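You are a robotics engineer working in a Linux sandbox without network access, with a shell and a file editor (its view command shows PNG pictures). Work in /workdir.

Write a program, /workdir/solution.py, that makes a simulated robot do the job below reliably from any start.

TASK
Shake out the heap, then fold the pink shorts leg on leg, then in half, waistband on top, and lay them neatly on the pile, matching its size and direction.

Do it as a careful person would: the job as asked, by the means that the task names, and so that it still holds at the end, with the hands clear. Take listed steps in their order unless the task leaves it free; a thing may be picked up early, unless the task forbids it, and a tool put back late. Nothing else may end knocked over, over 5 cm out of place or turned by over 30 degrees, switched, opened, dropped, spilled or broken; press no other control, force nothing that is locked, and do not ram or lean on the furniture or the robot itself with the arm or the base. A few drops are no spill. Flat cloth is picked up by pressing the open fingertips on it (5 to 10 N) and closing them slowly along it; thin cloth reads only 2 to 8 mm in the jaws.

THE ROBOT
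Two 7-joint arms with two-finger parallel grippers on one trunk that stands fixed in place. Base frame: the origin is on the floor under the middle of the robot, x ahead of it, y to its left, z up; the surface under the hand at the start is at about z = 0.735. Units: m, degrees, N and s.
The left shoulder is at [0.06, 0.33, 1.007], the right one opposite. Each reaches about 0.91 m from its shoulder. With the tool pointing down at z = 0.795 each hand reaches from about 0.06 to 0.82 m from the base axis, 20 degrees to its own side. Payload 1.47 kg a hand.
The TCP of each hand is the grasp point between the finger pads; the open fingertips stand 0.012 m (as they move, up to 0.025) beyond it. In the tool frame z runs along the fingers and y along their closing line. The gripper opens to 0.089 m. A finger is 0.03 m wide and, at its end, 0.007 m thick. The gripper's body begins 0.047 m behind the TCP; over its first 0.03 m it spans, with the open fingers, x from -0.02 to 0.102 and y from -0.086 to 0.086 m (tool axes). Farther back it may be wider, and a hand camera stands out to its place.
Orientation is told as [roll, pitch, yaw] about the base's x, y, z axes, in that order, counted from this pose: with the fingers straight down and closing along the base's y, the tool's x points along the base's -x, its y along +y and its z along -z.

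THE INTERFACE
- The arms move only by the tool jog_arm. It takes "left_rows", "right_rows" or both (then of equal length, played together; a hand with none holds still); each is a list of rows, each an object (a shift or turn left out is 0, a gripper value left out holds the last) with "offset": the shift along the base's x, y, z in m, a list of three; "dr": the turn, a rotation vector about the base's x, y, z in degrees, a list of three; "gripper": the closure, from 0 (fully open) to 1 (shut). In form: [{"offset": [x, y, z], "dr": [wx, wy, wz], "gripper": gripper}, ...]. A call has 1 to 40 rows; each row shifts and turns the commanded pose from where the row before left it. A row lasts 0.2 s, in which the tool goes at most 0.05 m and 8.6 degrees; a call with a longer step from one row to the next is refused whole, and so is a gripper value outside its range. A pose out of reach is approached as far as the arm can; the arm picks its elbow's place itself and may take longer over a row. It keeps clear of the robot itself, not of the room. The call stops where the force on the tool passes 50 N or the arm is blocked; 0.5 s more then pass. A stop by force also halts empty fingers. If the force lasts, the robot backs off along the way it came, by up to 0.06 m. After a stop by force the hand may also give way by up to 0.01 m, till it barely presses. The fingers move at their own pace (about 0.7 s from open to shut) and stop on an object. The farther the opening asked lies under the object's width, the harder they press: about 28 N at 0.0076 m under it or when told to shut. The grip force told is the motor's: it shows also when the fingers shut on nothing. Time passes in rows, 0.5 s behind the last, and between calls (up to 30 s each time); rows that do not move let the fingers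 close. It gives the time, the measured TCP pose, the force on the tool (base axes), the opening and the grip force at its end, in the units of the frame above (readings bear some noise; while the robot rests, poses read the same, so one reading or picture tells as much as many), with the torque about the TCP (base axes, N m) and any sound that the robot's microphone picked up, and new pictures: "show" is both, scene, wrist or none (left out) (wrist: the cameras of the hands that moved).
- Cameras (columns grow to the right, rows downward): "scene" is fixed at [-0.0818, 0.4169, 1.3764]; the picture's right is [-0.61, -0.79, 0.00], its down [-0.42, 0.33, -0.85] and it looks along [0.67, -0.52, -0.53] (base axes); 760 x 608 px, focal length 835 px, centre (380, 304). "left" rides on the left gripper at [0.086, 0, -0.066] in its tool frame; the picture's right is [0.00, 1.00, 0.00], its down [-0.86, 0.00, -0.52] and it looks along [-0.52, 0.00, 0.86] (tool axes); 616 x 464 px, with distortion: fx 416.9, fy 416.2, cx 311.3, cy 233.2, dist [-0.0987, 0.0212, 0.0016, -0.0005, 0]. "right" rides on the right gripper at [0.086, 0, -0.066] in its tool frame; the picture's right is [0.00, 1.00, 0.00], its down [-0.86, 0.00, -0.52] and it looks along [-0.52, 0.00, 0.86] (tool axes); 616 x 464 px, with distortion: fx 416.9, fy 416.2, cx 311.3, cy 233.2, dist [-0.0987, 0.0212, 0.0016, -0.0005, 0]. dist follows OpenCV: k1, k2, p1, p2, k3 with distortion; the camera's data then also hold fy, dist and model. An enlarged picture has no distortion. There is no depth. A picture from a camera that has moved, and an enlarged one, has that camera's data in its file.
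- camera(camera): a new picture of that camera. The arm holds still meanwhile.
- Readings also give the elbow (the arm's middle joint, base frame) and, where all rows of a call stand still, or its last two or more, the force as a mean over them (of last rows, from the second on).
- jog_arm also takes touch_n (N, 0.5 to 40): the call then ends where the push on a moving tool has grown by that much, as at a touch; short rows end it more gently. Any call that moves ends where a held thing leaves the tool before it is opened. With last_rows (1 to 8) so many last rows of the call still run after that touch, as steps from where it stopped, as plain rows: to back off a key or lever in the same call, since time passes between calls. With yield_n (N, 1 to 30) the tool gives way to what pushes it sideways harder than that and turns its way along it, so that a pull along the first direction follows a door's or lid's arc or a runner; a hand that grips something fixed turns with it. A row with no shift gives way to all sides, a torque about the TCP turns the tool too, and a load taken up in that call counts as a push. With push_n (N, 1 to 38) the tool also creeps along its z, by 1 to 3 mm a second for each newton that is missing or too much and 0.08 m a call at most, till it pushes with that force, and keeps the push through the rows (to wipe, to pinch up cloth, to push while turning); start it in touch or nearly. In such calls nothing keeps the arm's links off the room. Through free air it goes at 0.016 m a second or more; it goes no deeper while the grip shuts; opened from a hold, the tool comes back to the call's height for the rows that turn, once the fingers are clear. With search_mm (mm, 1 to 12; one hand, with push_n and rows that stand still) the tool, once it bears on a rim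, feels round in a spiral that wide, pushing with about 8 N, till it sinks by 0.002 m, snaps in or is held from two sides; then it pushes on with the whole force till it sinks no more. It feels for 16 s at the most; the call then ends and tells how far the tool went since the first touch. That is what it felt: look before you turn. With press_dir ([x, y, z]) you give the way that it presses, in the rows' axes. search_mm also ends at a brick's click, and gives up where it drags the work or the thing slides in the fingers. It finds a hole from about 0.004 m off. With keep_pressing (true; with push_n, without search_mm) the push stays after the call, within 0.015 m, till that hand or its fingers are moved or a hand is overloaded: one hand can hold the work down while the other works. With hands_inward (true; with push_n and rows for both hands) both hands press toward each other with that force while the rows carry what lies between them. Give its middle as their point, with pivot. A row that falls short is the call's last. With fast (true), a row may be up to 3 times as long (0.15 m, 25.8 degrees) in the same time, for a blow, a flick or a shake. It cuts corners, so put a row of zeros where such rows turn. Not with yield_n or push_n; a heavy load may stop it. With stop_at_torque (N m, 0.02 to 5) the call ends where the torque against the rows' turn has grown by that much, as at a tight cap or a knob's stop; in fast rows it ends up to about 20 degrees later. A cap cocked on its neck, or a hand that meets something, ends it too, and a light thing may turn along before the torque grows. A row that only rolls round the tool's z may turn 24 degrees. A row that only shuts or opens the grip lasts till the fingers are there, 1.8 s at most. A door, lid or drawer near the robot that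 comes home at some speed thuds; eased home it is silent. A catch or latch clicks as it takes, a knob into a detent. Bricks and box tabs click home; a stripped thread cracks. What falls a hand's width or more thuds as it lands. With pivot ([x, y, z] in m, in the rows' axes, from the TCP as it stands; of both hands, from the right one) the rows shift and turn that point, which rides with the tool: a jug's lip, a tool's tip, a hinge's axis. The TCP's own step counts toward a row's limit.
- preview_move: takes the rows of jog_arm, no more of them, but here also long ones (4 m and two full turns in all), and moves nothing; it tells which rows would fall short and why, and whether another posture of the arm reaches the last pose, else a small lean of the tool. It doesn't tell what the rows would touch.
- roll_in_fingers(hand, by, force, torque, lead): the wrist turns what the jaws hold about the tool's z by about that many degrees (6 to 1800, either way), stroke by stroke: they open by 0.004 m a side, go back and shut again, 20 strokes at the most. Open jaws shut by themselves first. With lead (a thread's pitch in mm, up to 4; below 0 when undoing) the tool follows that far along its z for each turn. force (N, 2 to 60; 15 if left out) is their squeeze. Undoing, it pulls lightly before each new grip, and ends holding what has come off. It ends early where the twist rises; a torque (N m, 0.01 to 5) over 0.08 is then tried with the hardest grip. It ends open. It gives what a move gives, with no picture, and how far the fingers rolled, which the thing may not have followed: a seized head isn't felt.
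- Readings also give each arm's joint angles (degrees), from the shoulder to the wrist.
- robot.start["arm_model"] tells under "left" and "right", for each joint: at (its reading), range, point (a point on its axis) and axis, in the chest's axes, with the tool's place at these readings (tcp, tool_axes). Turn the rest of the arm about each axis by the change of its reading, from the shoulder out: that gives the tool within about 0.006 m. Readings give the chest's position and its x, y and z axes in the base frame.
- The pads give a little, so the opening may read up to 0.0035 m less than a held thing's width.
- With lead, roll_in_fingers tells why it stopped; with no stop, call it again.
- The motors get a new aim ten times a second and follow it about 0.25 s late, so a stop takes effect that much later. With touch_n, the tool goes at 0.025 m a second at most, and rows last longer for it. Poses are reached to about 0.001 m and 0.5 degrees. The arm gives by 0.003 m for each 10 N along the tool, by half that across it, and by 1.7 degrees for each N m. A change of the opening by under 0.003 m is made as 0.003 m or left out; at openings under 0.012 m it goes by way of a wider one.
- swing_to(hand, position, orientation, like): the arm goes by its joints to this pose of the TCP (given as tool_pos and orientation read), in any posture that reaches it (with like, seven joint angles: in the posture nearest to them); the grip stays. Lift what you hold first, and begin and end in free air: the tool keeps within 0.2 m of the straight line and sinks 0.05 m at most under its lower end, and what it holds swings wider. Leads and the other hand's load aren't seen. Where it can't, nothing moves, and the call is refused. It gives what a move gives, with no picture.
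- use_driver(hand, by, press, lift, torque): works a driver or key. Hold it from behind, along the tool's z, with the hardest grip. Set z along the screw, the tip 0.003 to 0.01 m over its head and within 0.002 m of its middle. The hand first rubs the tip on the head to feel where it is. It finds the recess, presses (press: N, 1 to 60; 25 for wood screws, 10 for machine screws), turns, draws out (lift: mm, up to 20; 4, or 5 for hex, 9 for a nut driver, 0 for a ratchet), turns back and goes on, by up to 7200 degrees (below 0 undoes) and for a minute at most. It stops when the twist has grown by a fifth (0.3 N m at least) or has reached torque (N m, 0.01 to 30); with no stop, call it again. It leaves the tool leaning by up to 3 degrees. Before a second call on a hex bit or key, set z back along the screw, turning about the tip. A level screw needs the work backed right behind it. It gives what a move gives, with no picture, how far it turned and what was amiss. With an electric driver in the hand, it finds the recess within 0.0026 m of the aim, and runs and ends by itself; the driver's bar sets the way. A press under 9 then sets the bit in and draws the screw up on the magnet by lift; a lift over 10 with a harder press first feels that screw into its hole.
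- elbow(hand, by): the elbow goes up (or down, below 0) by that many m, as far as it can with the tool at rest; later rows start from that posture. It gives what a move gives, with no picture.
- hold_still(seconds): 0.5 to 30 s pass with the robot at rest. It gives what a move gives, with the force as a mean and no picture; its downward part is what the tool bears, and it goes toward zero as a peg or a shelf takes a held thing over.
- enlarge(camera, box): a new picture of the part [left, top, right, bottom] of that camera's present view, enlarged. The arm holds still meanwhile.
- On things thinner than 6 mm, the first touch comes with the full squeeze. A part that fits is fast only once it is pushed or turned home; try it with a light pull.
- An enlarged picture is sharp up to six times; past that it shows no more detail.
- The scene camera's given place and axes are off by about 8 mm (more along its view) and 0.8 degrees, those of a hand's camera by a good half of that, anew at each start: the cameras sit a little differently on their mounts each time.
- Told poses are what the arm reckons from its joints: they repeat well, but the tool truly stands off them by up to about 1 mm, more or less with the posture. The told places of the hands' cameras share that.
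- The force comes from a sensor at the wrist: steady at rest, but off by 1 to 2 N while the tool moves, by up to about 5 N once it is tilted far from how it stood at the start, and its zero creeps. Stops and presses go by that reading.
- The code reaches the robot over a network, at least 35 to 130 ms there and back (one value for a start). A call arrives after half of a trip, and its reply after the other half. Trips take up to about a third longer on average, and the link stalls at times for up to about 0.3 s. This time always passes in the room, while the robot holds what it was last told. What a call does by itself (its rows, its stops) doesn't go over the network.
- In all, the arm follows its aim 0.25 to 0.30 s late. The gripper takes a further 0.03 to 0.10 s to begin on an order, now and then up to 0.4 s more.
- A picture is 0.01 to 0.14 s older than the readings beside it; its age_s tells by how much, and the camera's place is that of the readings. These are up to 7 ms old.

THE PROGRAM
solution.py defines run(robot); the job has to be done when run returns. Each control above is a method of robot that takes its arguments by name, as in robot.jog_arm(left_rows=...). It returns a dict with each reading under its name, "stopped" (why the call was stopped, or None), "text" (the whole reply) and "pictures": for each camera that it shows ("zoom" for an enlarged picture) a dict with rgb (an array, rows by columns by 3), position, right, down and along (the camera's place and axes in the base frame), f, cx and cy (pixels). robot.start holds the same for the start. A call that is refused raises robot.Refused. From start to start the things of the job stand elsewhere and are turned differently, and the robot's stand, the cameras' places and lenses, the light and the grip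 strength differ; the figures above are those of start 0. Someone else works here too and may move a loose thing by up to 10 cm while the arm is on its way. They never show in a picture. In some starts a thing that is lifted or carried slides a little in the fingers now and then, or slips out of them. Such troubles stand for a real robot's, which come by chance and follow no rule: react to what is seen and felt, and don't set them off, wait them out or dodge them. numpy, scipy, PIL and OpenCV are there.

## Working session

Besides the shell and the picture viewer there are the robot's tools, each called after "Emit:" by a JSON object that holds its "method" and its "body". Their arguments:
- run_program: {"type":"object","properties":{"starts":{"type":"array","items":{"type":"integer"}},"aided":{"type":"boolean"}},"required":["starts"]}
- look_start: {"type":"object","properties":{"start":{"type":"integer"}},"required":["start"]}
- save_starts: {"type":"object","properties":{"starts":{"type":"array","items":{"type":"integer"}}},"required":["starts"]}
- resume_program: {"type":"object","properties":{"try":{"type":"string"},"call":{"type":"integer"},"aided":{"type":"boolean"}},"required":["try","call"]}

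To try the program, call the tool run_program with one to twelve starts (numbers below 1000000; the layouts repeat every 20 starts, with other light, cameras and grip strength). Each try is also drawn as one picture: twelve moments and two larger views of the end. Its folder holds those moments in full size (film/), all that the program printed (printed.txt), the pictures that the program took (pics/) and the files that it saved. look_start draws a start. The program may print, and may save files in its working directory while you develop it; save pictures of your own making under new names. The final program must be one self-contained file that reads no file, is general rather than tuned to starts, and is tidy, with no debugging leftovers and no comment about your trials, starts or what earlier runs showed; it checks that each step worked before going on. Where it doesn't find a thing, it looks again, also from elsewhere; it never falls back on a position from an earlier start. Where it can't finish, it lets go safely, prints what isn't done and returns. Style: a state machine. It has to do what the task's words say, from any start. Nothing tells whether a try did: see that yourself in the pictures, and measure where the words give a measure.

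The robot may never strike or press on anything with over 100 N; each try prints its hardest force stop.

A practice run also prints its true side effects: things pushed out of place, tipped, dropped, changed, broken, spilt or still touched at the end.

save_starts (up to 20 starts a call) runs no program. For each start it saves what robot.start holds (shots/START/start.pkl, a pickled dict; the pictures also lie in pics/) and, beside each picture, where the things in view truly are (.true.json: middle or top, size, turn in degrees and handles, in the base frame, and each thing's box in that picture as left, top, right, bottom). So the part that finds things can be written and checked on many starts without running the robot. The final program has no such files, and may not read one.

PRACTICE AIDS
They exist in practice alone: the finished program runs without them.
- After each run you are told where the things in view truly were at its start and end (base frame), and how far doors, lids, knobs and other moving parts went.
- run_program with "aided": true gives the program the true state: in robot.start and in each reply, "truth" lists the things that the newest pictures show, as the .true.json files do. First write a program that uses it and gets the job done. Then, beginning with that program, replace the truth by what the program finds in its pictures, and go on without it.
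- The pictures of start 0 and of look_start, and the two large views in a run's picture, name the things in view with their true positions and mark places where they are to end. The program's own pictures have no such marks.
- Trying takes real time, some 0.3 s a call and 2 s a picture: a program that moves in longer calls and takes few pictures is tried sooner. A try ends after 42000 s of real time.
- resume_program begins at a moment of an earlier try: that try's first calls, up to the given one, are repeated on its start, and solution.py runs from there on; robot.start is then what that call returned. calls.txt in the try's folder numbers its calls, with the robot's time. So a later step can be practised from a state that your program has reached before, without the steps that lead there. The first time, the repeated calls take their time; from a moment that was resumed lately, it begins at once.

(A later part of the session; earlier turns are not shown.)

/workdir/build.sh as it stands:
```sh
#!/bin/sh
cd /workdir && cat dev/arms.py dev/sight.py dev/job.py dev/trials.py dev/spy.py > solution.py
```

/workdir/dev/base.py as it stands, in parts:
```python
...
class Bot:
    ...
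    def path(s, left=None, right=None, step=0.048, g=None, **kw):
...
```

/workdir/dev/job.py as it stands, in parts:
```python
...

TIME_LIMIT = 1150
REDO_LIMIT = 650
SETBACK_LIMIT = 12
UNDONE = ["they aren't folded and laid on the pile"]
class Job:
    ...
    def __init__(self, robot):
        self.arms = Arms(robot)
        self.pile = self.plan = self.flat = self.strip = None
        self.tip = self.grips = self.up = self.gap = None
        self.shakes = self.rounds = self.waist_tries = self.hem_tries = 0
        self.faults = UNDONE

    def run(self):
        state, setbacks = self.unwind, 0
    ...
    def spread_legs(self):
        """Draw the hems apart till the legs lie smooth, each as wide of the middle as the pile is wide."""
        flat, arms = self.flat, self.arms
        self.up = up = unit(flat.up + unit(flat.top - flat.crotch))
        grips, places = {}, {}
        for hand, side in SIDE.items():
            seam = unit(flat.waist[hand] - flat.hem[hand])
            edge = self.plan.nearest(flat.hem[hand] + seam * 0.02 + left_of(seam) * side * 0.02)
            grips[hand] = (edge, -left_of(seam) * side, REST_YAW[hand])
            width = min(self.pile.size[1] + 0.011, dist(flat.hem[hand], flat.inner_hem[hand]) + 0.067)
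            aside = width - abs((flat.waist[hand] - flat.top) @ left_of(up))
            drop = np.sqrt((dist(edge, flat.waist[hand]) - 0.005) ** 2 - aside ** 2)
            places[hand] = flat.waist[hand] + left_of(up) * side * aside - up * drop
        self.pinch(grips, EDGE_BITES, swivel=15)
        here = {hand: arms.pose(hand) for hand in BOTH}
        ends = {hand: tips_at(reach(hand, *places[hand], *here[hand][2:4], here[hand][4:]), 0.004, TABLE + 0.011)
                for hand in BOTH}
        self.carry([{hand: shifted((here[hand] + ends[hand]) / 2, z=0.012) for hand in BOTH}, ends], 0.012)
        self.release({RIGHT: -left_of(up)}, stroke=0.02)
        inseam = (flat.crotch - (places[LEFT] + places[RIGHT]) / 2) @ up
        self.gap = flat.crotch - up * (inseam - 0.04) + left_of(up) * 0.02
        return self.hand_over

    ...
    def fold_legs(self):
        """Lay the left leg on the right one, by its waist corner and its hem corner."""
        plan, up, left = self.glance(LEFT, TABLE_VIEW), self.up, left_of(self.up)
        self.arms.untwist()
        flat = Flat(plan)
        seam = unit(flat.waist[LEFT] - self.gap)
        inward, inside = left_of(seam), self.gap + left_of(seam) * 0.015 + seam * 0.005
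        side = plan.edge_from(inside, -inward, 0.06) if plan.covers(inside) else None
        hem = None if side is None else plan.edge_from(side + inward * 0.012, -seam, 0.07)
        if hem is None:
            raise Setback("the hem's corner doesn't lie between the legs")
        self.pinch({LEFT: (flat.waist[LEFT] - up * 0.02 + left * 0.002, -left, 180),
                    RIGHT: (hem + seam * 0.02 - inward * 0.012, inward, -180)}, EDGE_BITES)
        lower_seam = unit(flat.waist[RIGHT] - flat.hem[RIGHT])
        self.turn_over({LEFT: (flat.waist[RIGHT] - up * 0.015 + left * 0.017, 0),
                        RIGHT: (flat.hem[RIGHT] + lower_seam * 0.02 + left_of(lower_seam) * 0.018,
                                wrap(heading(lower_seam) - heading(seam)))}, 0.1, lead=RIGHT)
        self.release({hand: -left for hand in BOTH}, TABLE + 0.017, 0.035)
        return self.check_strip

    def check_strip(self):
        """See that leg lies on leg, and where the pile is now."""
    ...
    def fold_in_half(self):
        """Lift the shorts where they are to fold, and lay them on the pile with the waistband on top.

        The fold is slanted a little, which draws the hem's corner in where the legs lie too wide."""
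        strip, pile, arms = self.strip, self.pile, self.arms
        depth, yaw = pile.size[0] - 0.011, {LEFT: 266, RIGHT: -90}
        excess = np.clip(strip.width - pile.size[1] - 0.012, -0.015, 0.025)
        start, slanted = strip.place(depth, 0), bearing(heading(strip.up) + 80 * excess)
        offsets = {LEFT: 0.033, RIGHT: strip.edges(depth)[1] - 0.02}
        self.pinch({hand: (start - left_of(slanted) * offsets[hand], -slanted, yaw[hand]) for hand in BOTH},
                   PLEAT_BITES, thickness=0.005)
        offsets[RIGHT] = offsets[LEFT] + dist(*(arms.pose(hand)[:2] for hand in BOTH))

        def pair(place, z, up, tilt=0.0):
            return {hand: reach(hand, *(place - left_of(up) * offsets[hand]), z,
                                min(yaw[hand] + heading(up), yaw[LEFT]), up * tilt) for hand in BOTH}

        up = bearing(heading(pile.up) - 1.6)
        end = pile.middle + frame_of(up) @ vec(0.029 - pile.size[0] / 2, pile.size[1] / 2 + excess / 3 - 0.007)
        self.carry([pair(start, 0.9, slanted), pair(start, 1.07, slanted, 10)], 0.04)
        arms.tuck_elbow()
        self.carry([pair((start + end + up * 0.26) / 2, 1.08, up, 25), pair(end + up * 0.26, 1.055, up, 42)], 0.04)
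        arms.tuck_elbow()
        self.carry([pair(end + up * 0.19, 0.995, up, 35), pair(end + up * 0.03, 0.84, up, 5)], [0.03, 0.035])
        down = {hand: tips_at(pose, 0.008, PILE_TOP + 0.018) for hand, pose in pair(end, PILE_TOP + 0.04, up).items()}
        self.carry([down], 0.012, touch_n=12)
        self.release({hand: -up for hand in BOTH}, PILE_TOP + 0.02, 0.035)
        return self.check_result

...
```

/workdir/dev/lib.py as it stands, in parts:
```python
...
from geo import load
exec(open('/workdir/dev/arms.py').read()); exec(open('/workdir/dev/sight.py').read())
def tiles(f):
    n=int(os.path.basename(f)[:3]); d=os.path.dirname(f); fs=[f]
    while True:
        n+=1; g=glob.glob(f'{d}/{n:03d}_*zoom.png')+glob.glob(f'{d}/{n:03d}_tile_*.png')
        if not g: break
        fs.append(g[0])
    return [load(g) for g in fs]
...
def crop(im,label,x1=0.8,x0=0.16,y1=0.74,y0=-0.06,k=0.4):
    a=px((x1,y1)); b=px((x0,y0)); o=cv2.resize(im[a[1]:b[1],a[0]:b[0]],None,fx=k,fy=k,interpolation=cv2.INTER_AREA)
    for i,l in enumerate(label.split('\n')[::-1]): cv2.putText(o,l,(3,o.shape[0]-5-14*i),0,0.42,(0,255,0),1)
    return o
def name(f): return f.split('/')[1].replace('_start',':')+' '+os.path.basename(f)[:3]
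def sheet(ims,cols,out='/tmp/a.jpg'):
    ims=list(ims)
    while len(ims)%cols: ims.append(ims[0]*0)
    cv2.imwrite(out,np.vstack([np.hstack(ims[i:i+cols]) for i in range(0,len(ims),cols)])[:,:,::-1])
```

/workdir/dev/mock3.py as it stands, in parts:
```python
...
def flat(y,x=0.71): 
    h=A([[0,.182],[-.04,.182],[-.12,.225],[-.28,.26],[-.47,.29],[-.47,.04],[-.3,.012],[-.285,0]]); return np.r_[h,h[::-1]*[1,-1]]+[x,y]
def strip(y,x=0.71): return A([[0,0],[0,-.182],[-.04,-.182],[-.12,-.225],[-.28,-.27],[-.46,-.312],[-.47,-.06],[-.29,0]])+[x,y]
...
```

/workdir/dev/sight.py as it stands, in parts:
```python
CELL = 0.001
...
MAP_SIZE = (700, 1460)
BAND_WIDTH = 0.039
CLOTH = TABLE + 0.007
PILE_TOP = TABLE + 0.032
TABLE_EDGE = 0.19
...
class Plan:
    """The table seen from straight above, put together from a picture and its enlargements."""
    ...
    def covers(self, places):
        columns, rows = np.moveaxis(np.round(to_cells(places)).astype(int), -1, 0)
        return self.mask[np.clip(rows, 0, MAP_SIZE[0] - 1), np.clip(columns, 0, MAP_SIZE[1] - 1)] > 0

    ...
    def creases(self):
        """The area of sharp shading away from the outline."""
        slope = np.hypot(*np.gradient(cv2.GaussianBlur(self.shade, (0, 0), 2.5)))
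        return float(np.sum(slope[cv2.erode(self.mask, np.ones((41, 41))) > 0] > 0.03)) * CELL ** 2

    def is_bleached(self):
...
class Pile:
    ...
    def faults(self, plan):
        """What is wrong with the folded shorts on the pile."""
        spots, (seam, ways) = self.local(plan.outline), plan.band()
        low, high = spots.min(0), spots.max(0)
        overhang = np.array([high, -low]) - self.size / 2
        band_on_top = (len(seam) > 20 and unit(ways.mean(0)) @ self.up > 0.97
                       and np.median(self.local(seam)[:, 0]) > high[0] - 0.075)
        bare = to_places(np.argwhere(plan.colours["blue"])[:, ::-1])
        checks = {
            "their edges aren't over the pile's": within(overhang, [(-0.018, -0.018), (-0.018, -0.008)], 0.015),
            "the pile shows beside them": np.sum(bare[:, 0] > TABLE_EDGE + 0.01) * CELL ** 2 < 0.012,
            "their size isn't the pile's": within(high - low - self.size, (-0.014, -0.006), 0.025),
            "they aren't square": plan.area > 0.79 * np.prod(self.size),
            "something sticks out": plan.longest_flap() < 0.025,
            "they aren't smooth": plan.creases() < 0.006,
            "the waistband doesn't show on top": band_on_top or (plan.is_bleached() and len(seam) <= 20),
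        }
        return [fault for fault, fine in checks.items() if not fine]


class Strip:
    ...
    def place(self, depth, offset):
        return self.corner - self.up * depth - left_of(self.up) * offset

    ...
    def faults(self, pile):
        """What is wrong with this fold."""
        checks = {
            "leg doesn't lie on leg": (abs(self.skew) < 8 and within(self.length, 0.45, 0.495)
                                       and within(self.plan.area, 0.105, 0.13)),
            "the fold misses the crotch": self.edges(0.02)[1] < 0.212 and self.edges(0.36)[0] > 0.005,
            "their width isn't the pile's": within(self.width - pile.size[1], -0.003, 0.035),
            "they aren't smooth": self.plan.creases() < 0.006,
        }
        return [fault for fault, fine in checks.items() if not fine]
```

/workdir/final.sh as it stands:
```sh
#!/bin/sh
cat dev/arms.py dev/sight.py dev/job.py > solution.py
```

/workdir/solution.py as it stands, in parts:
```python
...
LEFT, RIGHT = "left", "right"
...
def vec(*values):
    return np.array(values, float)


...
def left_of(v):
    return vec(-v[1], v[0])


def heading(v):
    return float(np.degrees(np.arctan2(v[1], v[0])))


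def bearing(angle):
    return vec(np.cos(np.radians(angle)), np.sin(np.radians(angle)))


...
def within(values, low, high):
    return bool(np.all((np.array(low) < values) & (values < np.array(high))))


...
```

View /tmp/a.jpg

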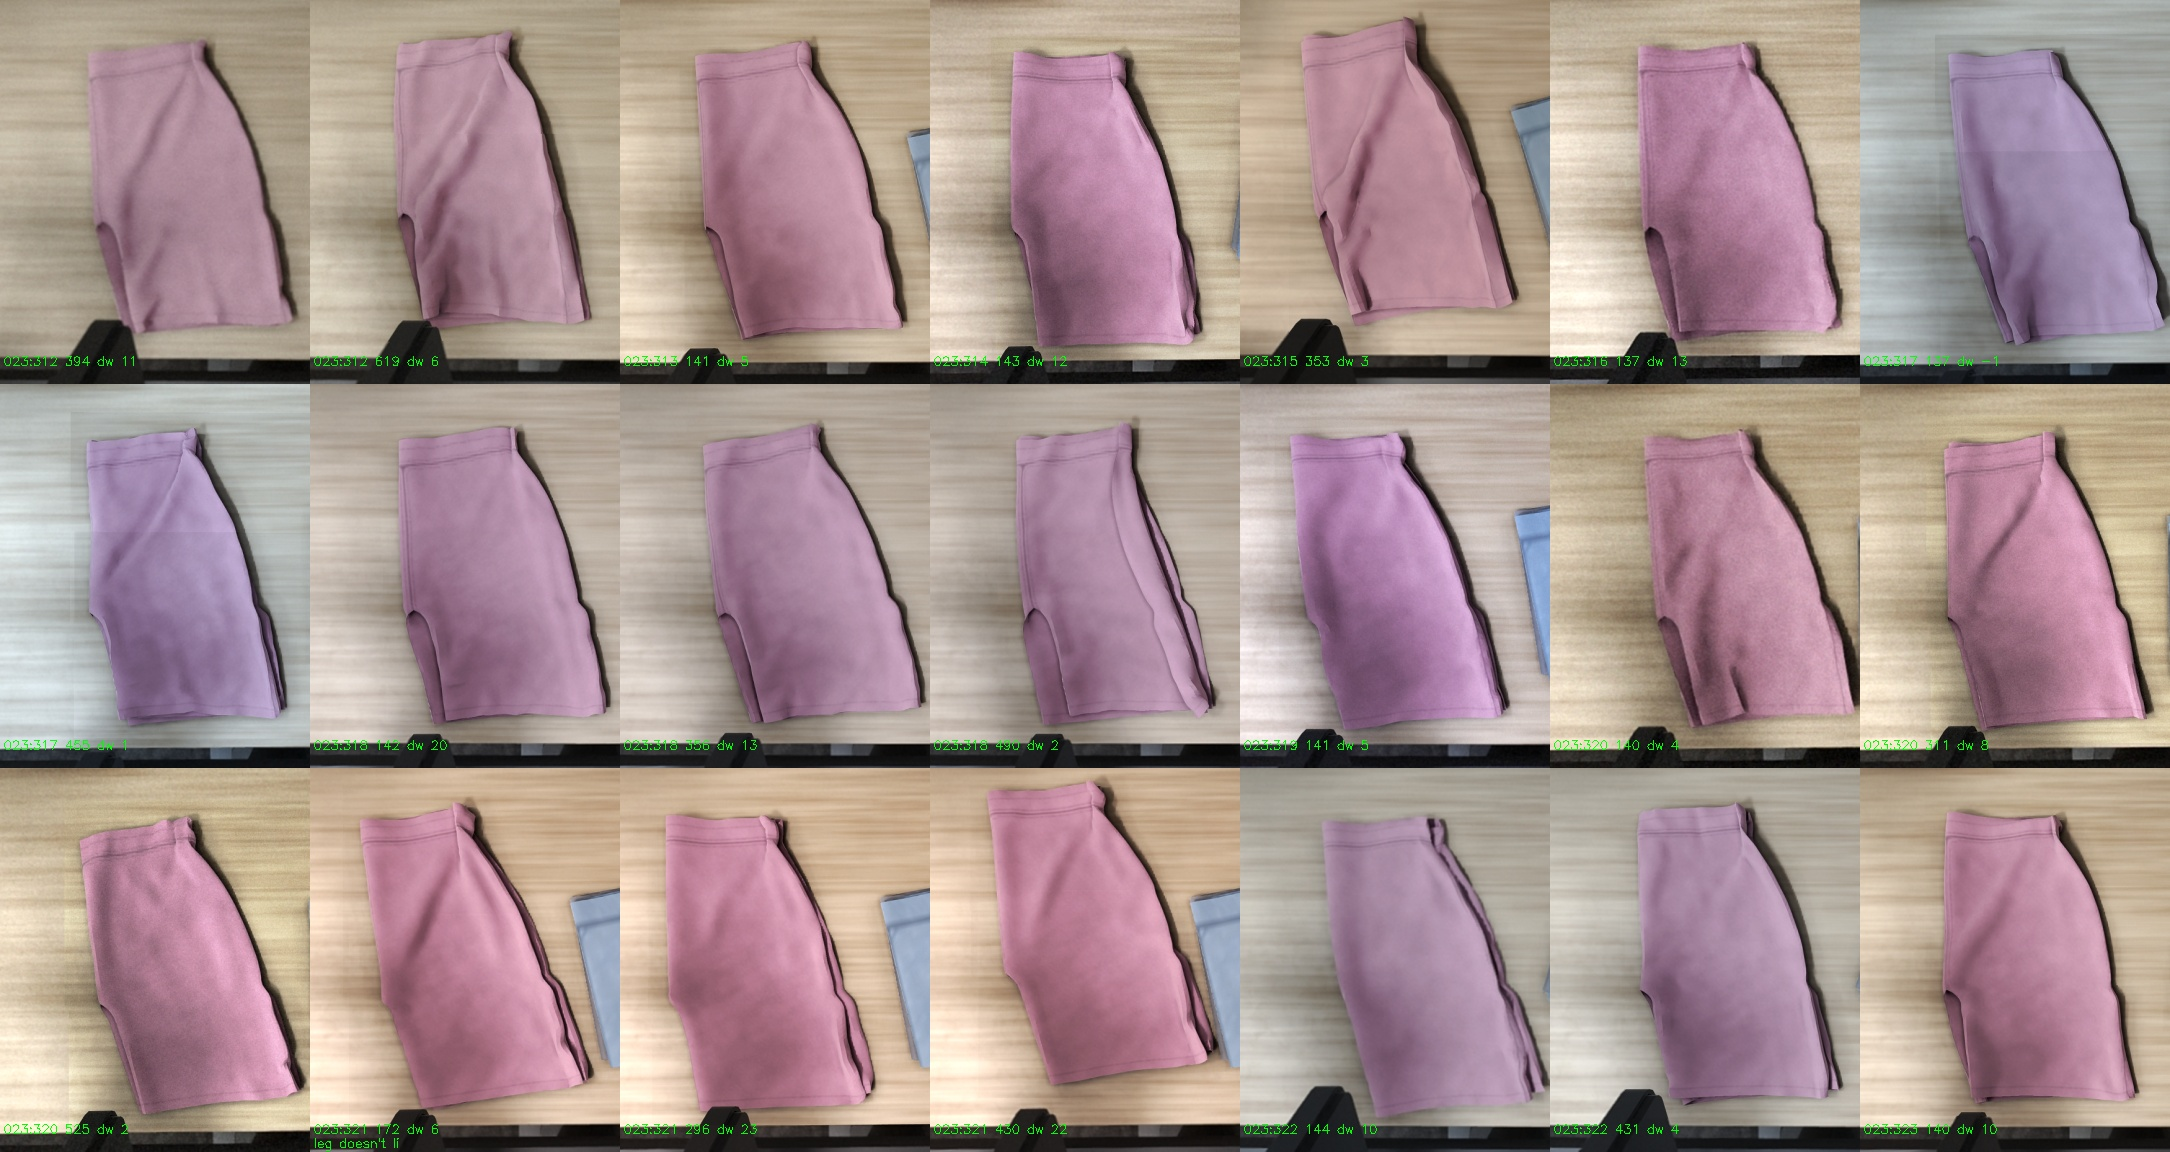

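```bash
cd /workdir; python3 - <<'E'
p='/workdir/dev/job.py'; s=open(p).read()
def rep(a,b):
    global s
    assert s.count(a)==1,a
    s=s.replace(a,b)
rep('''        depth, yaw = pile.size[0] - 0.011, {LEFT: 266, RIGHT: -90}
        excess = np.clip(strip.width - pile.size[1] - 0.012, -0.015, 0.025)
        start, slanted = strip.place(depth, 0), bearing(heading(strip.up) + 80 * excess)
''','''        stretch = np.clip(strip.length / SHORTS_LENGTH, 0.975, 1.025)
        depth, yaw = (pile.size[0] - 0.014) * stretch, {LEFT: 266, RIGHT: -90}
        slanted = bearing(heading(strip.up) + 80 * np.clip(strip.width - pile.size[1] - 0.012, -0.015, 0.025))
        start = strip.place(depth, 0.14) + left_of(slanted) * 0.14
''')
rep("vec(0.029 - pile.size[0] / 2, pile.size[1] / 2 + excess / 3 - 0.007)","vec(0.03 - pile.size[0] / 2, strip.width / 2 - 0.0105)")
rep("self.gap = flat.crotch - up * (inseam - 0.04) + left_of(up) * 0.02\n","self.gap = flat.crotch - up * (inseam - 0.04) + left_of(up) * self.berth\n")
rep('''        if hem is None:
''','''        if hem is None:
            self.berth = BERTH + (0.013 if plan.covers(inside) else -0.004)
''')
rep("        self.faults = UNDONE\n\n    def run","        self.berth, self.faults = BERTH, UNDONE\n\n    def run")
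rep('''TIME_LIMIT = 1150
''','''# How far to the left of the crotch the left hem is let go, so that its corner falls clear of the other leg.
BERTH = 0.023

TIME_LIMIT = 1150
''')
open(p,'w').write(s)
p='/workdir/dev/sight.py'; s=open(p).read()
rep("BAND_WIDTH = 0.039\n","BAND_WIDTH = 0.039\nSHORTS_LENGTH = 0.47\n")
rep("within(self.length, 0.45, 0.495)","within(self.length - SHORTS_LENGTH, -0.02, 0.025)")
rep('''"they aren't smooth": self.plan.creases() < 0.006''','''"they aren't smooth": self.plan.creases() < 0.002''')
rep('''"they aren't smooth": plan.creases() < 0.006''','''"they aren't smooth": plan.creases() < 0.005''')
rep('''            "leg doesn't lie on leg": (abs(self.skew) < 8 and within(self.length - SHORTS_LENGTH, -0.02, 0.025)''','''            "leg doesn't lie on leg": (abs(self.skew) < 9 and within(self.length - SHORTS_LENGTH, -0.02, 0.025)''')
open(p,'w').write(s)
E
./build.sh; python3 dev/mock3.py 12 2>&1 | tail -8; ./final.sh; awk 'length>120' solution.py | wc -l; diff old/final_023.py solution.py
cat > /tmp/sc.py <<'E'
import sys; sys.path.insert(0,'/workdir/dev')
from t_u import *
v=[]
for f in sorted(glob.glob('runs/01[5-9]_start*/my/*check_strip.view_right.png')+glob.glob('runs/02[02]_start*/my/*check_strip.view_right.png')):
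    try: P=Plan(tiles(f),CLOTH+0.003)
    except Setback: continue
    v.append((round(P.creases()*1000,1),name(f),int(np.median(P.rgb[P.mask>0]))))
print(len(v),sorted(v)[::-1][:16])
E
python3 /tmp/sc.py
```

```text
swing right [ 38. -14.  -9. 118.  -2.  76.  30.]
-- check_strip 97 175.8 -> fold_in_half
101 move arms 0.191 q4 59 128 [ 0.6  -0.18  1.06] [ 0.62 -0.39  1.05]
-- fold_in_half 105 193.0 -> check_result
Beginning again: the waistband doesn't show on top
-- check_result 109 195.8 -> shake_heap
-- stand_clear 110 197.1 -> None
-- shake_heap 119 218.6 -> take_tip
0
279a280
> SHORTS_LENGTH = 0.47
498c499
<             "they aren't smooth": plan.creases() < 0.006,
---
>             "they aren't smooth": plan.creases() < 0.005,
533c534
<             "leg doesn't lie on leg": (abs(self.skew) < 8 and within(self.length, 0.45, 0.495)
---
>             "leg doesn't lie on leg": (abs(self.skew) < 9 and within(self.length - SHORTS_LENGTH, -0.02, 0.025)
537c538
<             "they aren't smooth": self.plan.creases() < 0.006,
---
>             "they aren't smooth": self.plan.creases() < 0.002,
556a558,560
> # How far to the left of the crotch the left hem is let go, so that its corner falls clear of the other leg.
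> BERTH = 0.023
> 
571c575
<         self.faults = UNDONE
---
>         self.berth, self.faults = BERTH, UNDONE
888c892
<         self.gap = flat.crotch - up * (inseam - 0.04) + left_of(up) * 0.02
---
>         self.gap = flat.crotch - up * (inseam - 0.04) + left_of(up) * self.berth
907a912
>             self.berth = BERTH + (0.013 if plan.covers(inside) else -0.004)
937,939c942,945
<         depth, yaw = pile.size[0] - 0.011, {LEFT: 266, RIGHT: -90}
<         excess = np.clip(strip.width - pile.size[1] - 0.012, -0.015, 0.025)
<         start, slanted = strip.place(depth, 0), bearing(heading(strip.up) + 80 * excess)
---
>         stretch = np.clip(strip.length / SHORTS_LENGTH, 0.975, 1.025)
>         depth, yaw = (pile.size[0] - 0.014) * stretch, {LEFT: 266, RIGHT: -90}
>         slanted = bearing(heading(strip.up) + 80 * np.clip(strip.width - pile.size[1] - 0.012, -0.015, 0.025))
>         start = strip.place(depth, 0.14) + left_of(slanted) * 0.14
950c956
<         end = pile.middle + frame_of(up) @ vec(0.029 - pile.size[0] / 2, pile.size[1] / 2 + excess / 3 - 0.007)
---
>         end = pile.middle + frame_of(up) @ vec(0.03 - pile.size[0] / 2, strip.width / 2 - 0.0105)
29 [(9.7, '020:111 120', 40), (5.1, '022:61 193', 113), (4.4, '020:37 170', 127), (2.8, '022:63 225', 122), (1.4, '022:58 118', 174), (1.3, '020:51 117', 155), (0.7, '022:55 121', 133), (0.6, '022:61 381', 106), (0.6, '020:41 121', 136), (0.5, '022:61 488', 119), (0.5, '020:39 118', 125), (0.5, '020:36 187', 119), (0.5, '020:137 121', 226), (0.4, '022:60 117', 128), (0.4, '022:58 250', 159), (0.4, '022:56 115', 127)]
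```

```bash
cd /workdir; cat > /tmp/sc.py <<'E'
import sys; sys.path.insert(0,'/workdir/dev')
from t_u import *
ims=[]
for f in sorted(glob.glob('runs/020_start111/my/*check_strip.view_right.png')+glob.glob('runs/020_start137/my/*check_strip.view_right.png')+glob.glob('runs/020_start37/my/*check_strip.view_right.png')+glob.glob('runs/022_start6[13]/my/*check_strip.view_right.png')):
    P=Plan(tiles(f),CLOTH+0.003)
    slope=np.hypot(*np.gradient(cv2.GaussianBlur(P.shade,(0,0),2.5))); inner=cv2.erode(P.mask,np.ones((41,41)))>0
    im=np.clip(P.rgb*min(4,150/np.median(P.rgb[P.mask>0])),0,255).astype(np.uint8); im[(slope>0.03)&inner]=(255,0,0)
    ims.append(crop(im,name(f)+' %.1f med %.4f'%(P.creases()*1000,np.median(slope[inner])),0.78,0.16,0.4,-0.1,0.7))
sheet(ims,5)
E
python3 /tmp/sc.py; cat runs/020_start111/printed.txt | tail -30
```

```text
(no output)
```

View /tmp/a.jpg

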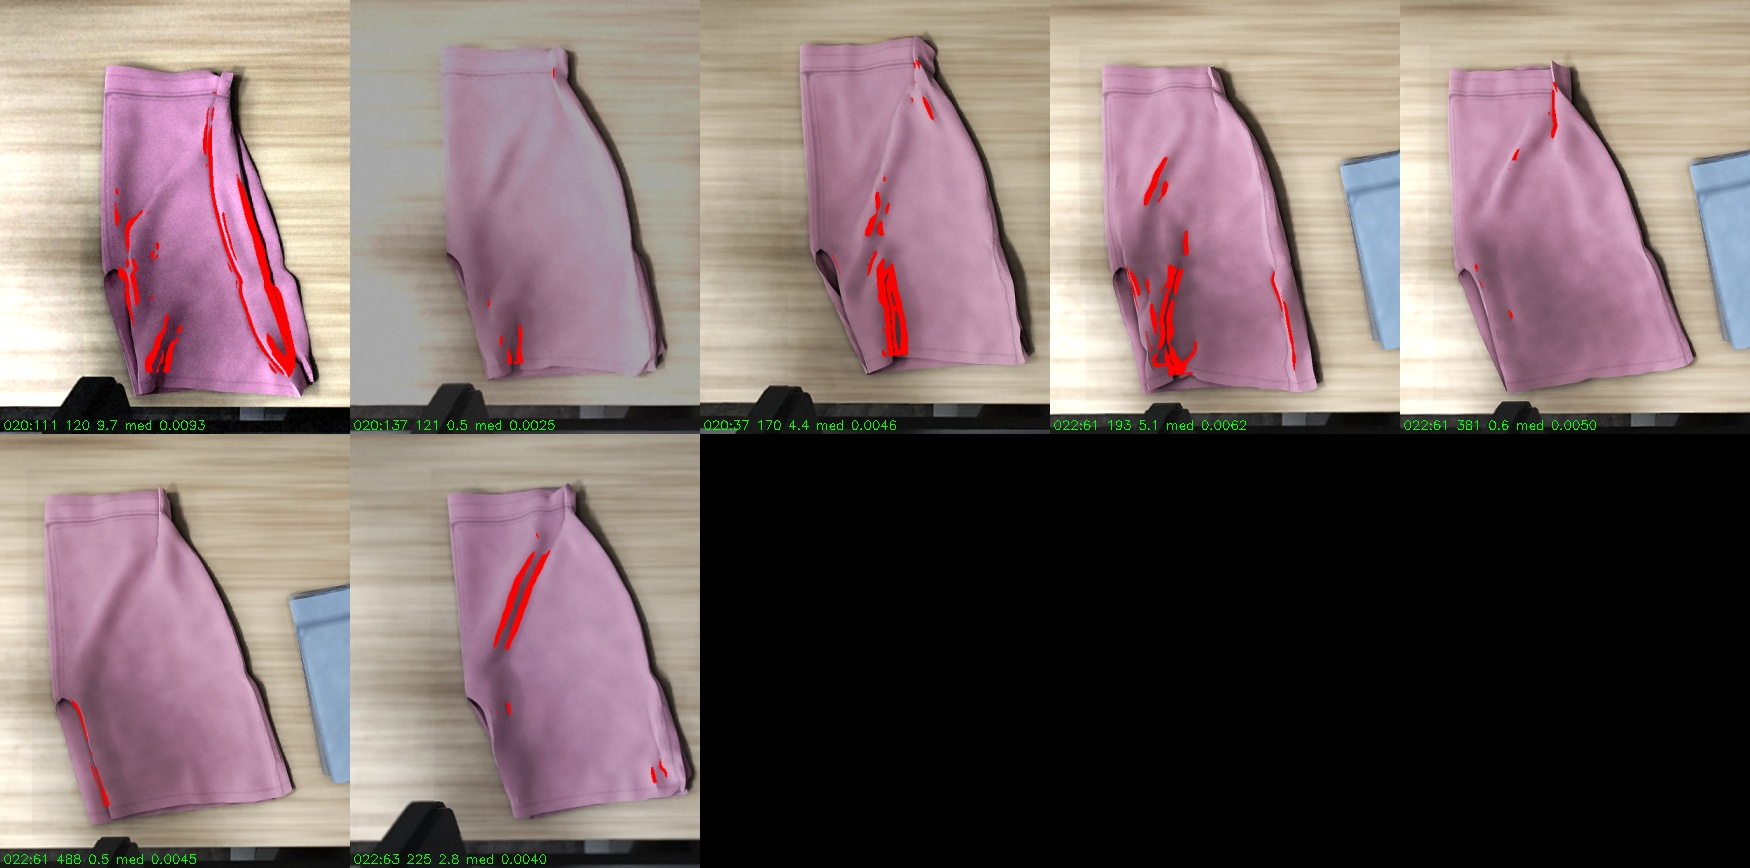

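```bash
cd /workdir; python3 - <<'E'
p='/workdir/dev/sight.py'; s=open(p).read()
a='''        """The area of sharp shading away from the outline."""
        slope = np.hypot(*np.gradient(cv2.GaussianBlur(self.shade, (0, 0), 2.5)))
        return float(np.sum(slope[cv2.erode(self.mask, np.ones((41, 41))) > 0] > 0.03)) * CELL ** 2
'''
b='''        """The area of shading that is sharp for the picture's contrast, away from the outline."""
        slope = np.hypot(*np.gradient(cv2.GaussianBlur(self.shade, (0, 0), 2.5)))
        slope = slope[cv2.erode(self.mask, np.ones((41, 41))) > 0]
        return float(np.sum(slope > np.clip(5 * np.median(slope), 0.03, 0.05))) * CELL ** 2
'''
assert s.count(a)==1; open(p,'w').write(s.replace(a,b))
E
./final.sh; python3 /tmp/sc.py; python3 /tmp/cr.py | head -30; python3 -c "import solution"; awk 'length>120' solution.py | wc -l
```

```text
020:51 137 strip 1.3 result 3.9
023:318 511 strip 2.5 result 3.5
021:306 164 strip 0.1 result 3.4
020:41 141 strip 0.6 result 3.2
020:49 163 strip 0.3 result 3.2
023:316 160 strip 0.7 result 3.2
023:319 164 strip 0.0 result 3.1
023:315 374 strip 3.7 result 3.0
022:61 508 strip 0.5 result 2.9
021:311 166 strip 0.0 result 2.8
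022:55 141 strip 0.7 result 2.8
021:306 343 strip 0.0 result 2.8
020:39 138 strip 0.5 result 2.7
020:38 163 strip 0.0 result 2.7
021:301 630 strip 0.0 result 2.6
022:54 137 strip 0.1 result 2.6

022:61 213 strip 4.8 result 2.1
023:315 374 strip 3.7 result 3.0
022:63 245 strip 2.8 result 1.8
023:318 511 strip 2.5 result 3.5
023:320 163 strip 2.2 result 2.1
022:58 138 strip 1.4 result 2.6
020:51 137 strip 1.3 result 3.9
023:320 332 strip 1.3 result 1.9
023:312 640 strip 1.2 result 1.9
023:321 317 strip 1.2 result 2.4
021:308 164 strip 1.0 result 1.9
023:318 170 strip 1.0 result 2.5
020 8 sc 0.4/0.4 rc 2.8/0.5 ln 472.3/6.4 dw 9.8/10.1 rdd 4.9/4.9 rdw 7.5/9.8 oN 1.8/3.5 oF 3.1/4.6 oL 1.3/6.4 oR 6.2/4.6 skew 3.1/1.9 hd 3.4/8.4 area 114.8/2.8 pd 272.3/1.6
0
```

Emit:
{"method": "run_program", "body": {"starts": [324,325,326,327,328,329,330,331,332,333,334,335]}}

```text
start 324: the program ran to its end; ended at 835 s after 597 calls; force stops 0; side effects: none; picture: runs/024_start324/film.png
truly, at the start (base frame, m): pink pyjama shorts middle [0.509, 0.087, 0.769], its own corners (two of the hem, then the upper outer ends) [[0.465, 0.066, 0.736], [0.577, 0.055, 0.736], [0.587, 0.05, 0.761], [0.47, 0.049, 0.757]], the middle of its top edge [0.592, 0.088, 0.779], 18% lying open; folded shorts middle [0.426, -0.263, 0.759], turned -95.0 degrees; folded shorts middle [0.419, -0.257, 0.743], turned -98.0 degrees
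truly, at the end (base frame, m): pink pyjama shorts middle [0.417, -0.249, 0.777], its own corners (two of the hem, then the upper outer ends) [[0.455, -0.424, 0.77], [0.469, -0.416, 0.783], [0.566, -0.283, 0.78], [0.551, -0.312, 0.787]], the middle of its top edge [0.57, -0.143, 0.797], 31% lying open
unwind
find_pile
look
shake_heap
take_tip
take_tail
look
take_waist
look
spread_legs
hand_over
fold_legs
check_strip
fold_in_half
check_result
Beginning again: their edges aren't over the pile's
shake_heap
take_tip
take_tail
look
take_waist
look
spread_legs
hand_over
fold_legs
check_strip
fold_in_half
check_result
Beginning again: their edges aren't over the pile's
shake_heap
take_tip
take_tail
look
take_tip
take_tail
look
take_hems
look
take_waist
look
spread_legs
hand_over
fold_legs
check_strip
fold_in_half
check_result
Beginning again: their edges aren't over the pile's
shake_heap
take_tip
take_tail
look
take_waist
look
spread_legs
hand_over
fold_legs
check_strip
fold_in_half
check_result
stand_clear
Not done with the shorts: their edges aren't over the pile's

start 325: the program ran to its end; ended at 387 s after 272 calls; force stops 0; side effects: none; picture: runs/024_start325/film.png
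truly, at the start (base frame, m): pink pyjama shorts middle [0.509, 0.087, 0.769], its own corners (two of the hem, then the upper outer ends) [[0.465, 0.066, 0.736], [0.577, 0.055, 0.736], [0.587, 0.049, 0.761], [0.47, 0.049, 0.757]], the middle of its top edge [0.592, 0.088, 0.779], 18% lying open; folded shorts middle [0.48, -0.252, 0.759], turned -79.0 degrees; folded shorts middle [0.475, -0.247, 0.743], turned -81.0 degrees
truly, at the end (base frame, m): pink pyjama shorts middle [0.457, -0.233, 0.777], its own corners (two of the hem, then the upper outer ends) [[0.571, -0.382, 0.777], [0.531, -0.392, 0.768], [0.614, -0.248, 0.794], [0.609, -0.246, 0.775]], the middle of its top edge [0.582, -0.093, 0.777], 31% lying open
unwind
find_pile
look
shake_heap
take_tip
take_tail
look
take_waist
look
spread_legs
hand_over
fold_legs
check_strip
fold_in_half
check_result
Beginning again: their edges aren't over the pile's
shake_heap
take_tip
take_tail
look
take_waist
look
spread_legs
hand_over
fold_legs
check_strip
fold_in_half
check_result
stand_clear
The shorts are on the pile.

start 326: the program ran to its end; ended at 193 s after 145 calls; force stops 0; side effects: none; picture: runs/024_start326/film.png
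truly, at the start (base frame, m): pink pyjama shorts middle [0.509, 0.087, 0.769], its own corners (two of the hem, then the upper outer ends) [[0.465, 0.066, 0.736], [0.577, 0.055, 0.736], [0.587, 0.05, 0.761], [0.47, 0.049, 0.757]], the middle of its top edge [0.592, 0.088, 0.779], 18% lying open; folded shorts middle [0.41, -0.232, 0.759], turned -85.0 degrees; folded shorts middle [0.403, -0.231, 0.743], turned -87.0 degrees
truly, at the end (base frame, m): pink pyjama shorts middle [0.387, -0.205, 0.778], its own corners (two of the hem, then the upper outer ends) [[0.475, -0.347, 0.777], [0.483, -0.371, 0.78], [0.535, -0.24, 0.781], [0.525, -0.238, 0.79]], the middle of its top edge [0.514, -0.065, 0.788], 29% lying open
unwind
find_pile
look
shake_heap
take_tip
take_tail
look
take_waist
look
spread_legs
hand_over
fold_legs
check_strip
fold_in_half
check_result
stand_clear
The shorts are on the pile.

start 327: the program ran to its end; ended at 189 s after 145 calls; force stops 0; side effects: none; picture: runs/024_start327/film.png
truly, at the start (base frame, m): pink pyjama shorts middle [0.527, 0.113, 0.769], its own corners (two of the hem, then the upper outer ends) [[0.571, 0.134, 0.736], [0.458, 0.145, 0.736], [0.449, 0.151, 0.761], [0.566, 0.152, 0.757]], the middle of its top edge [0.443, 0.113, 0.779], 18% lying open; folded shorts middle [0.504, -0.226, 0.759], turned -89.0 degrees; folded shorts middle [0.496, -0.228, 0.743], turned -91.0 degrees
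truly, at the end (base frame, m): pink pyjama shorts middle [0.494, -0.204, 0.777], its own corners (two of the hem, then the upper outer ends) [[0.579, -0.369, 0.774], [0.545, -0.376, 0.771], [0.643, -0.24, 0.797], [0.644, -0.231, 0.773]], the middle of its top edge [0.635, -0.077, 0.788], 31% lying open
unwind
find_pile
look
shake_heap
take_tip
take_tail
look
take_waist
look
spread_legs
hand_over
fold_legs
check_strip
fold_in_half
check_result
stand_clear
The shorts are on the pile.

start 328: the program ran to its end; ended at 421 s after 305 calls; force stops 0; side effects: none; picture: runs/024_start328/film.png
truly, at the start (base frame, m): pink pyjama shorts middle [0.509, 0.087, 0.769], its own corners (two of the hem, then the upper outer ends) [[0.465, 0.066, 0.736], [0.577, 0.055, 0.736], [0.587, 0.05, 0.761], [0.47, 0.049, 0.757]], the middle of its top edge [0.592, 0.088, 0.779], 18% lying open; folded shorts middle [0.446, -0.264, 0.759], turned -111.0 degrees; folded shorts middle [0.452, -0.25, 0.743], turned -113.0 degrees
truly, at the end (base frame, m): pink pyjama shorts middle [0.438, -0.244, 0.777], its own corners (two of the hem, then the upper outer ends) [[0.447, -0.431, 0.766], [0.423, -0.419, 0.768], [0.553, -0.348, 0.795], [0.557, -0.335, 0.775]], the middle of its top edge [0.619, -0.191, 0.786], 32% lying open
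unwind
find_pile
look
shake_heap
take_tip
take_tail
look
take_hems
look
take_waist
look
spread_legs
hand_over
fold_legs
check_strip
fold_in_half
check_result
Beginning again: their edges aren't over the pile's; their size isn't the pile's
shake_heap
take_tip
take_tail
look
take_waist
look
spread_legs
hand_over
fold_legs
check_strip
fold_in_half
check_result
stand_clear
The shorts are on the pile.

start 329: the program ran to its end; ended at 193 s after 142 calls; force stops 0; side effects: none; picture: runs/024_start329/film.png
truly, at the start (base frame, m): pink pyjama shorts middle [0.509, 0.087, 0.769], its own corners (two of the hem, then the upper outer ends) [[0.465, 0.066, 0.736], [0.577, 0.055, 0.736], [0.587, 0.05, 0.761], [0.47, 0.049, 0.757]], the middle of its top edge [0.592, 0.088, 0.779], 18% lying open; folded shorts middle [0.417, -0.314, 0.759], turned -81.0 degrees; folded shorts middle [0.411, -0.31, 0.743], turned -83.0 degrees
truly, at the end (base frame, m): pink pyjama shorts middle [0.403, -0.283, 0.778], its own corners (two of the hem, then the upper outer ends) [[0.491, -0.437, 0.768], [0.516, -0.446, 0.781], [0.55, -0.292, 0.784], [0.543, -0.302, 0.788]], the middle of its top edge [0.51, -0.131, 0.794], 31% lying open
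unwind
find_pile
look
shake_heap
take_tip
take_tail
look
take_waist
look
spread_legs
hand_over
fold_legs
check_strip
fold_in_half
check_result
stand_clear
The shorts are on the pile.

start 330: the program ran to its end; ended at 260 s after 191 calls; force stops 0; side effects: none; picture: runs/024_start330/film.png
truly, at the start (base frame, m): pink pyjama shorts middle [0.527, 0.113, 0.769], its own corners (two of the hem, then the upper outer ends) [[0.571, 0.134, 0.736], [0.459, 0.145, 0.736], [0.449, 0.151, 0.761], [0.566, 0.151, 0.757]], the middle of its top edge [0.443, 0.112, 0.779], 18% lying open; folded shorts middle [0.518, -0.271, 0.759], turned -81.0 degrees; folded shorts middle [0.512, -0.268, 0.743], turned -84.0 degrees
truly, at the end (base frame, m): pink pyjama shorts middle [0.496, -0.241, 0.777], its own corners (two of the hem, then the upper outer ends) [[0.583, -0.4, 0.782], [0.598, -0.383, 0.779], [0.641, -0.247, 0.777], [0.65, -0.26, 0.788]], the middle of its top edge [0.617, -0.085, 0.789], 31% lying open
unwind
find_pile
look
shake_heap
take_tip
take_tail
look
shake_heap
take_tip
take_tail
look
take_waist
look
spread_legs
hand_over
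fold_legs
check_strip
fold_in_half
check_result
stand_clear
The shorts are on the pile.

start 331: the program ran to its end; ended at 350 s after 248 calls; force stops 0; side effects: none; picture: runs/024_start331/film.png
truly, at the start (base frame, m): pink pyjama shorts middle [0.497, 0.094, 0.768], its own corners (two of the hem, then the upper outer ends) [[0.487, 0.048, 0.736], [0.616, 0.057, 0.736], [0.615, 0.162, 0.74], [0.467, 0.187, 0.737]], the middle of its top edge [0.573, 0.114, 0.736], 18% lying open; folded shorts middle [0.466, -0.314, 0.759], turned -87.0 degrees; folded shorts middle [0.458, -0.315, 0.743], turned -89.0 degrees
truly, at the end (base frame, m): pink pyjama shorts middle [0.452, -0.284, 0.777], its own corners (two of the hem, then the upper outer ends) [[0.557, -0.437, 0.769], [0.533, -0.459, 0.771], [0.587, -0.335, 0.793], [0.592, -0.302, 0.775]], the middle of its top edge [0.587, -0.16, 0.792], 31% lying open
unwind
find_pile
look
shake_heap
take_tip
take_tail
look
take_waist
look
spread_legs
hand_over
fold_legs
check_strip
Beginning again: leg doesn't lie on leg; they aren't smooth
shake_heap
take_tip
take_tail
look
take_waist
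look
spread_legs
hand_over
fold_legs
check_strip
fold_in_half
check_result
stand_clear
The shorts are on the pile.

start 332: the program ran to its end; ended at 411 s after 305 calls; force stops 0; side effects: none; picture: runs/024_start332/film.png
truly, at the start (base frame, m): pink pyjama shorts middle [0.527, 0.113, 0.769], its own corners (two of the hem, then the upper outer ends) [[0.571, 0.134, 0.736], [0.459, 0.145, 0.736], [0.449, 0.151, 0.761], [0.566, 0.151, 0.757]], the middle of its top edge [0.443, 0.112, 0.779], 18% lying open; folded shorts middle [0.458, -0.309, 0.759], turned -82.0 degrees; folded shorts middle [0.451, -0.306, 0.743], turned -85.0 degrees
truly, at the end (base frame, m): pink pyjama shorts middle [0.438, -0.28, 0.778], its own corners (two of the hem, then the upper outer ends) [[0.51, -0.432, 0.768], [0.514, -0.437, 0.783], [0.592, -0.302, 0.777], [0.589, -0.299, 0.791]], the middle of its top edge [0.558, -0.127, 0.783], 29% lying open
unwind
find_pile
look
shake_heap
take_tip
take_tail
look
take_waist
look
spread_legs
hand_over
fold_legs
check_strip
fold_in_half
check_result
Beginning again: their size isn't the pile's
shake_heap
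take_tip
Setback in take_tip: stopped in row 1 (left hand): the held thing left the tool; the commanded pose is now the measured one
look
shake_heap
take_tip
take_tail
look
take_waist
look
spread_legs
hand_over
fold_legs
check_strip
fold_in_half
check_result
stand_clear
The shorts are on the pile.

start 333: the program ran to its end; ended at 306 s after 227 calls; force stops 0; side effects: none; picture: runs/024_start333/film.png
truly, at the start (base frame, m): pink pyjama shorts middle [0.527, 0.113, 0.769], its own corners (two of the hem, then the upper outer ends) [[0.571, 0.134, 0.736], [0.458, 0.145, 0.736], [0.449, 0.151, 0.761], [0.566, 0.152, 0.757]], the middle of its top edge [0.443, 0.113, 0.779], 18% lying open; folded shorts middle [0.462, -0.252, 0.759], turned -76.0 degrees; folded shorts middle [0.455, -0.245, 0.743], turned -79.0 degrees
truly, at the end (base frame, m): pink pyjama shorts middle [0.448, -0.231, 0.779], its own corners (two of the hem, then the upper outer ends) [[0.582, -0.366, 0.779], [0.561, -0.379, 0.78], [0.59, -0.241, 0.804], [0.595, -0.242, 0.781]], the middle of its top edge [0.55, -0.075, 0.782], 29% lying open
unwind
find_pile
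look
shake_heap
take_tip
take_tail
look
take_waist
look
spread_legs
hand_over
fold_legs
Setback in fold_legs: the hem's corner doesn't lie between the legs
look
take_waist
look
take_waist
look
spread_legs
hand_over
fold_legs
check_strip
fold_in_half
check_result
stand_clear
The shorts are on the pile.

start 334: the program ran to its end; ended at 829 s after 612 calls; force stops 0; side effects: none; picture: runs/024_start334/film.png
truly, at the start (base frame, m): pink pyjama shorts middle [0.497, 0.094, 0.768], its own corners (two of the hem, then the upper outer ends) [[0.487, 0.048, 0.736], [0.616, 0.057, 0.736], [0.615, 0.162, 0.74], [0.467, 0.187, 0.737]], the middle of its top edge [0.573, 0.114, 0.736], 18% lying open; folded shorts middle [0.478, -0.278, 0.759], turned -97.0 degrees; folded shorts middle [0.472, -0.271, 0.743], turned -100.0 degrees
truly, at the end (base frame, m): pink pyjama shorts middle [0.466, -0.25, 0.777], its own corners (two of the hem, then the upper outer ends) [[0.529, -0.43, 0.774], [0.494, -0.426, 0.769], [0.606, -0.321, 0.78], [0.615, -0.283, 0.775]], the middle of its top edge [0.617, -0.146, 0.79], 32% lying open
unwind
find_pile
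look
shake_heap
take_tip
take_tail
look
take_waist
look
spread_legs
hand_over
fold_legs
check_strip
Beginning again: their width isn't the pile's; they aren't smooth
shake_heap
take_tip
take_tail
take_tip
take_tail
look
take_waist
look
spread_legs
hand_over
fold_legs
check_strip
Beginning again: their width isn't the pile's; they aren't smooth
shake_heap
Setback in shake_heap: stopped in row 5 (left hand): the held thing left the tool; the commanded pose is now the measured one
look
shake_heap
take_tip
take_tail
look
take_waist
look
spread_legs
hand_over
fold_legs
check_strip
Beginning again: they aren't smooth
shake_heap
take_tip
Setback in take_tip: stopped in row 10 (left hand): the held thing left the tool; the commanded pose is now the measured one
look
shake_heap
take_tip
take_tail
Setback in take_tail: stopped in row 7 (right hand): the held thing left the tool; the commanded pose is now the measured one
look
shake_heap
take_tip
take_tail
look
take_waist
look
take_waist
look
spread_legs
hand_over
fold_legs
check_strip
fold_in_half
check_result
stand_clear
The shorts are on the pile.

start 335: the program ran to its end; ended at 222 s after 172 calls; force stops 0; side effects: none; picture: runs/024_start335/film.png
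truly, at the start (base frame, m): pink pyjama shorts middle [0.509, 0.087, 0.769], its own corners (two of the hem, then the upper outer ends) [[0.465, 0.066, 0.736], [0.577, 0.055, 0.736], [0.587, 0.05, 0.761], [0.47, 0.049, 0.757]], the middle of its top edge [0.592, 0.088, 0.779], 18% lying open; folded shorts middle [0.505, -0.232, 0.759], turned -72.0 degrees; folded shorts middle [0.494, -0.223, 0.743], turned -75.0 degrees
truly, at the end (base frame, m): pink pyjama shorts middle [0.476, -0.209, 0.777], its own corners (two of the hem, then the upper outer ends) [[0.586, -0.362, 0.769], [0.611, -0.336, 0.775], [0.626, -0.196, 0.785], [0.62, -0.208, 0.796]], the middle of its top edge [0.578, -0.049, 0.795], 31% lying open
unwind
find_pile
look
shake_heap
take_tip
take_tail
look
take_hems
look
take_waist
look
spread_legs
hand_over
fold_legs
check_strip
fold_in_half
check_result
stand_clear
The shorts are on the pile.
```

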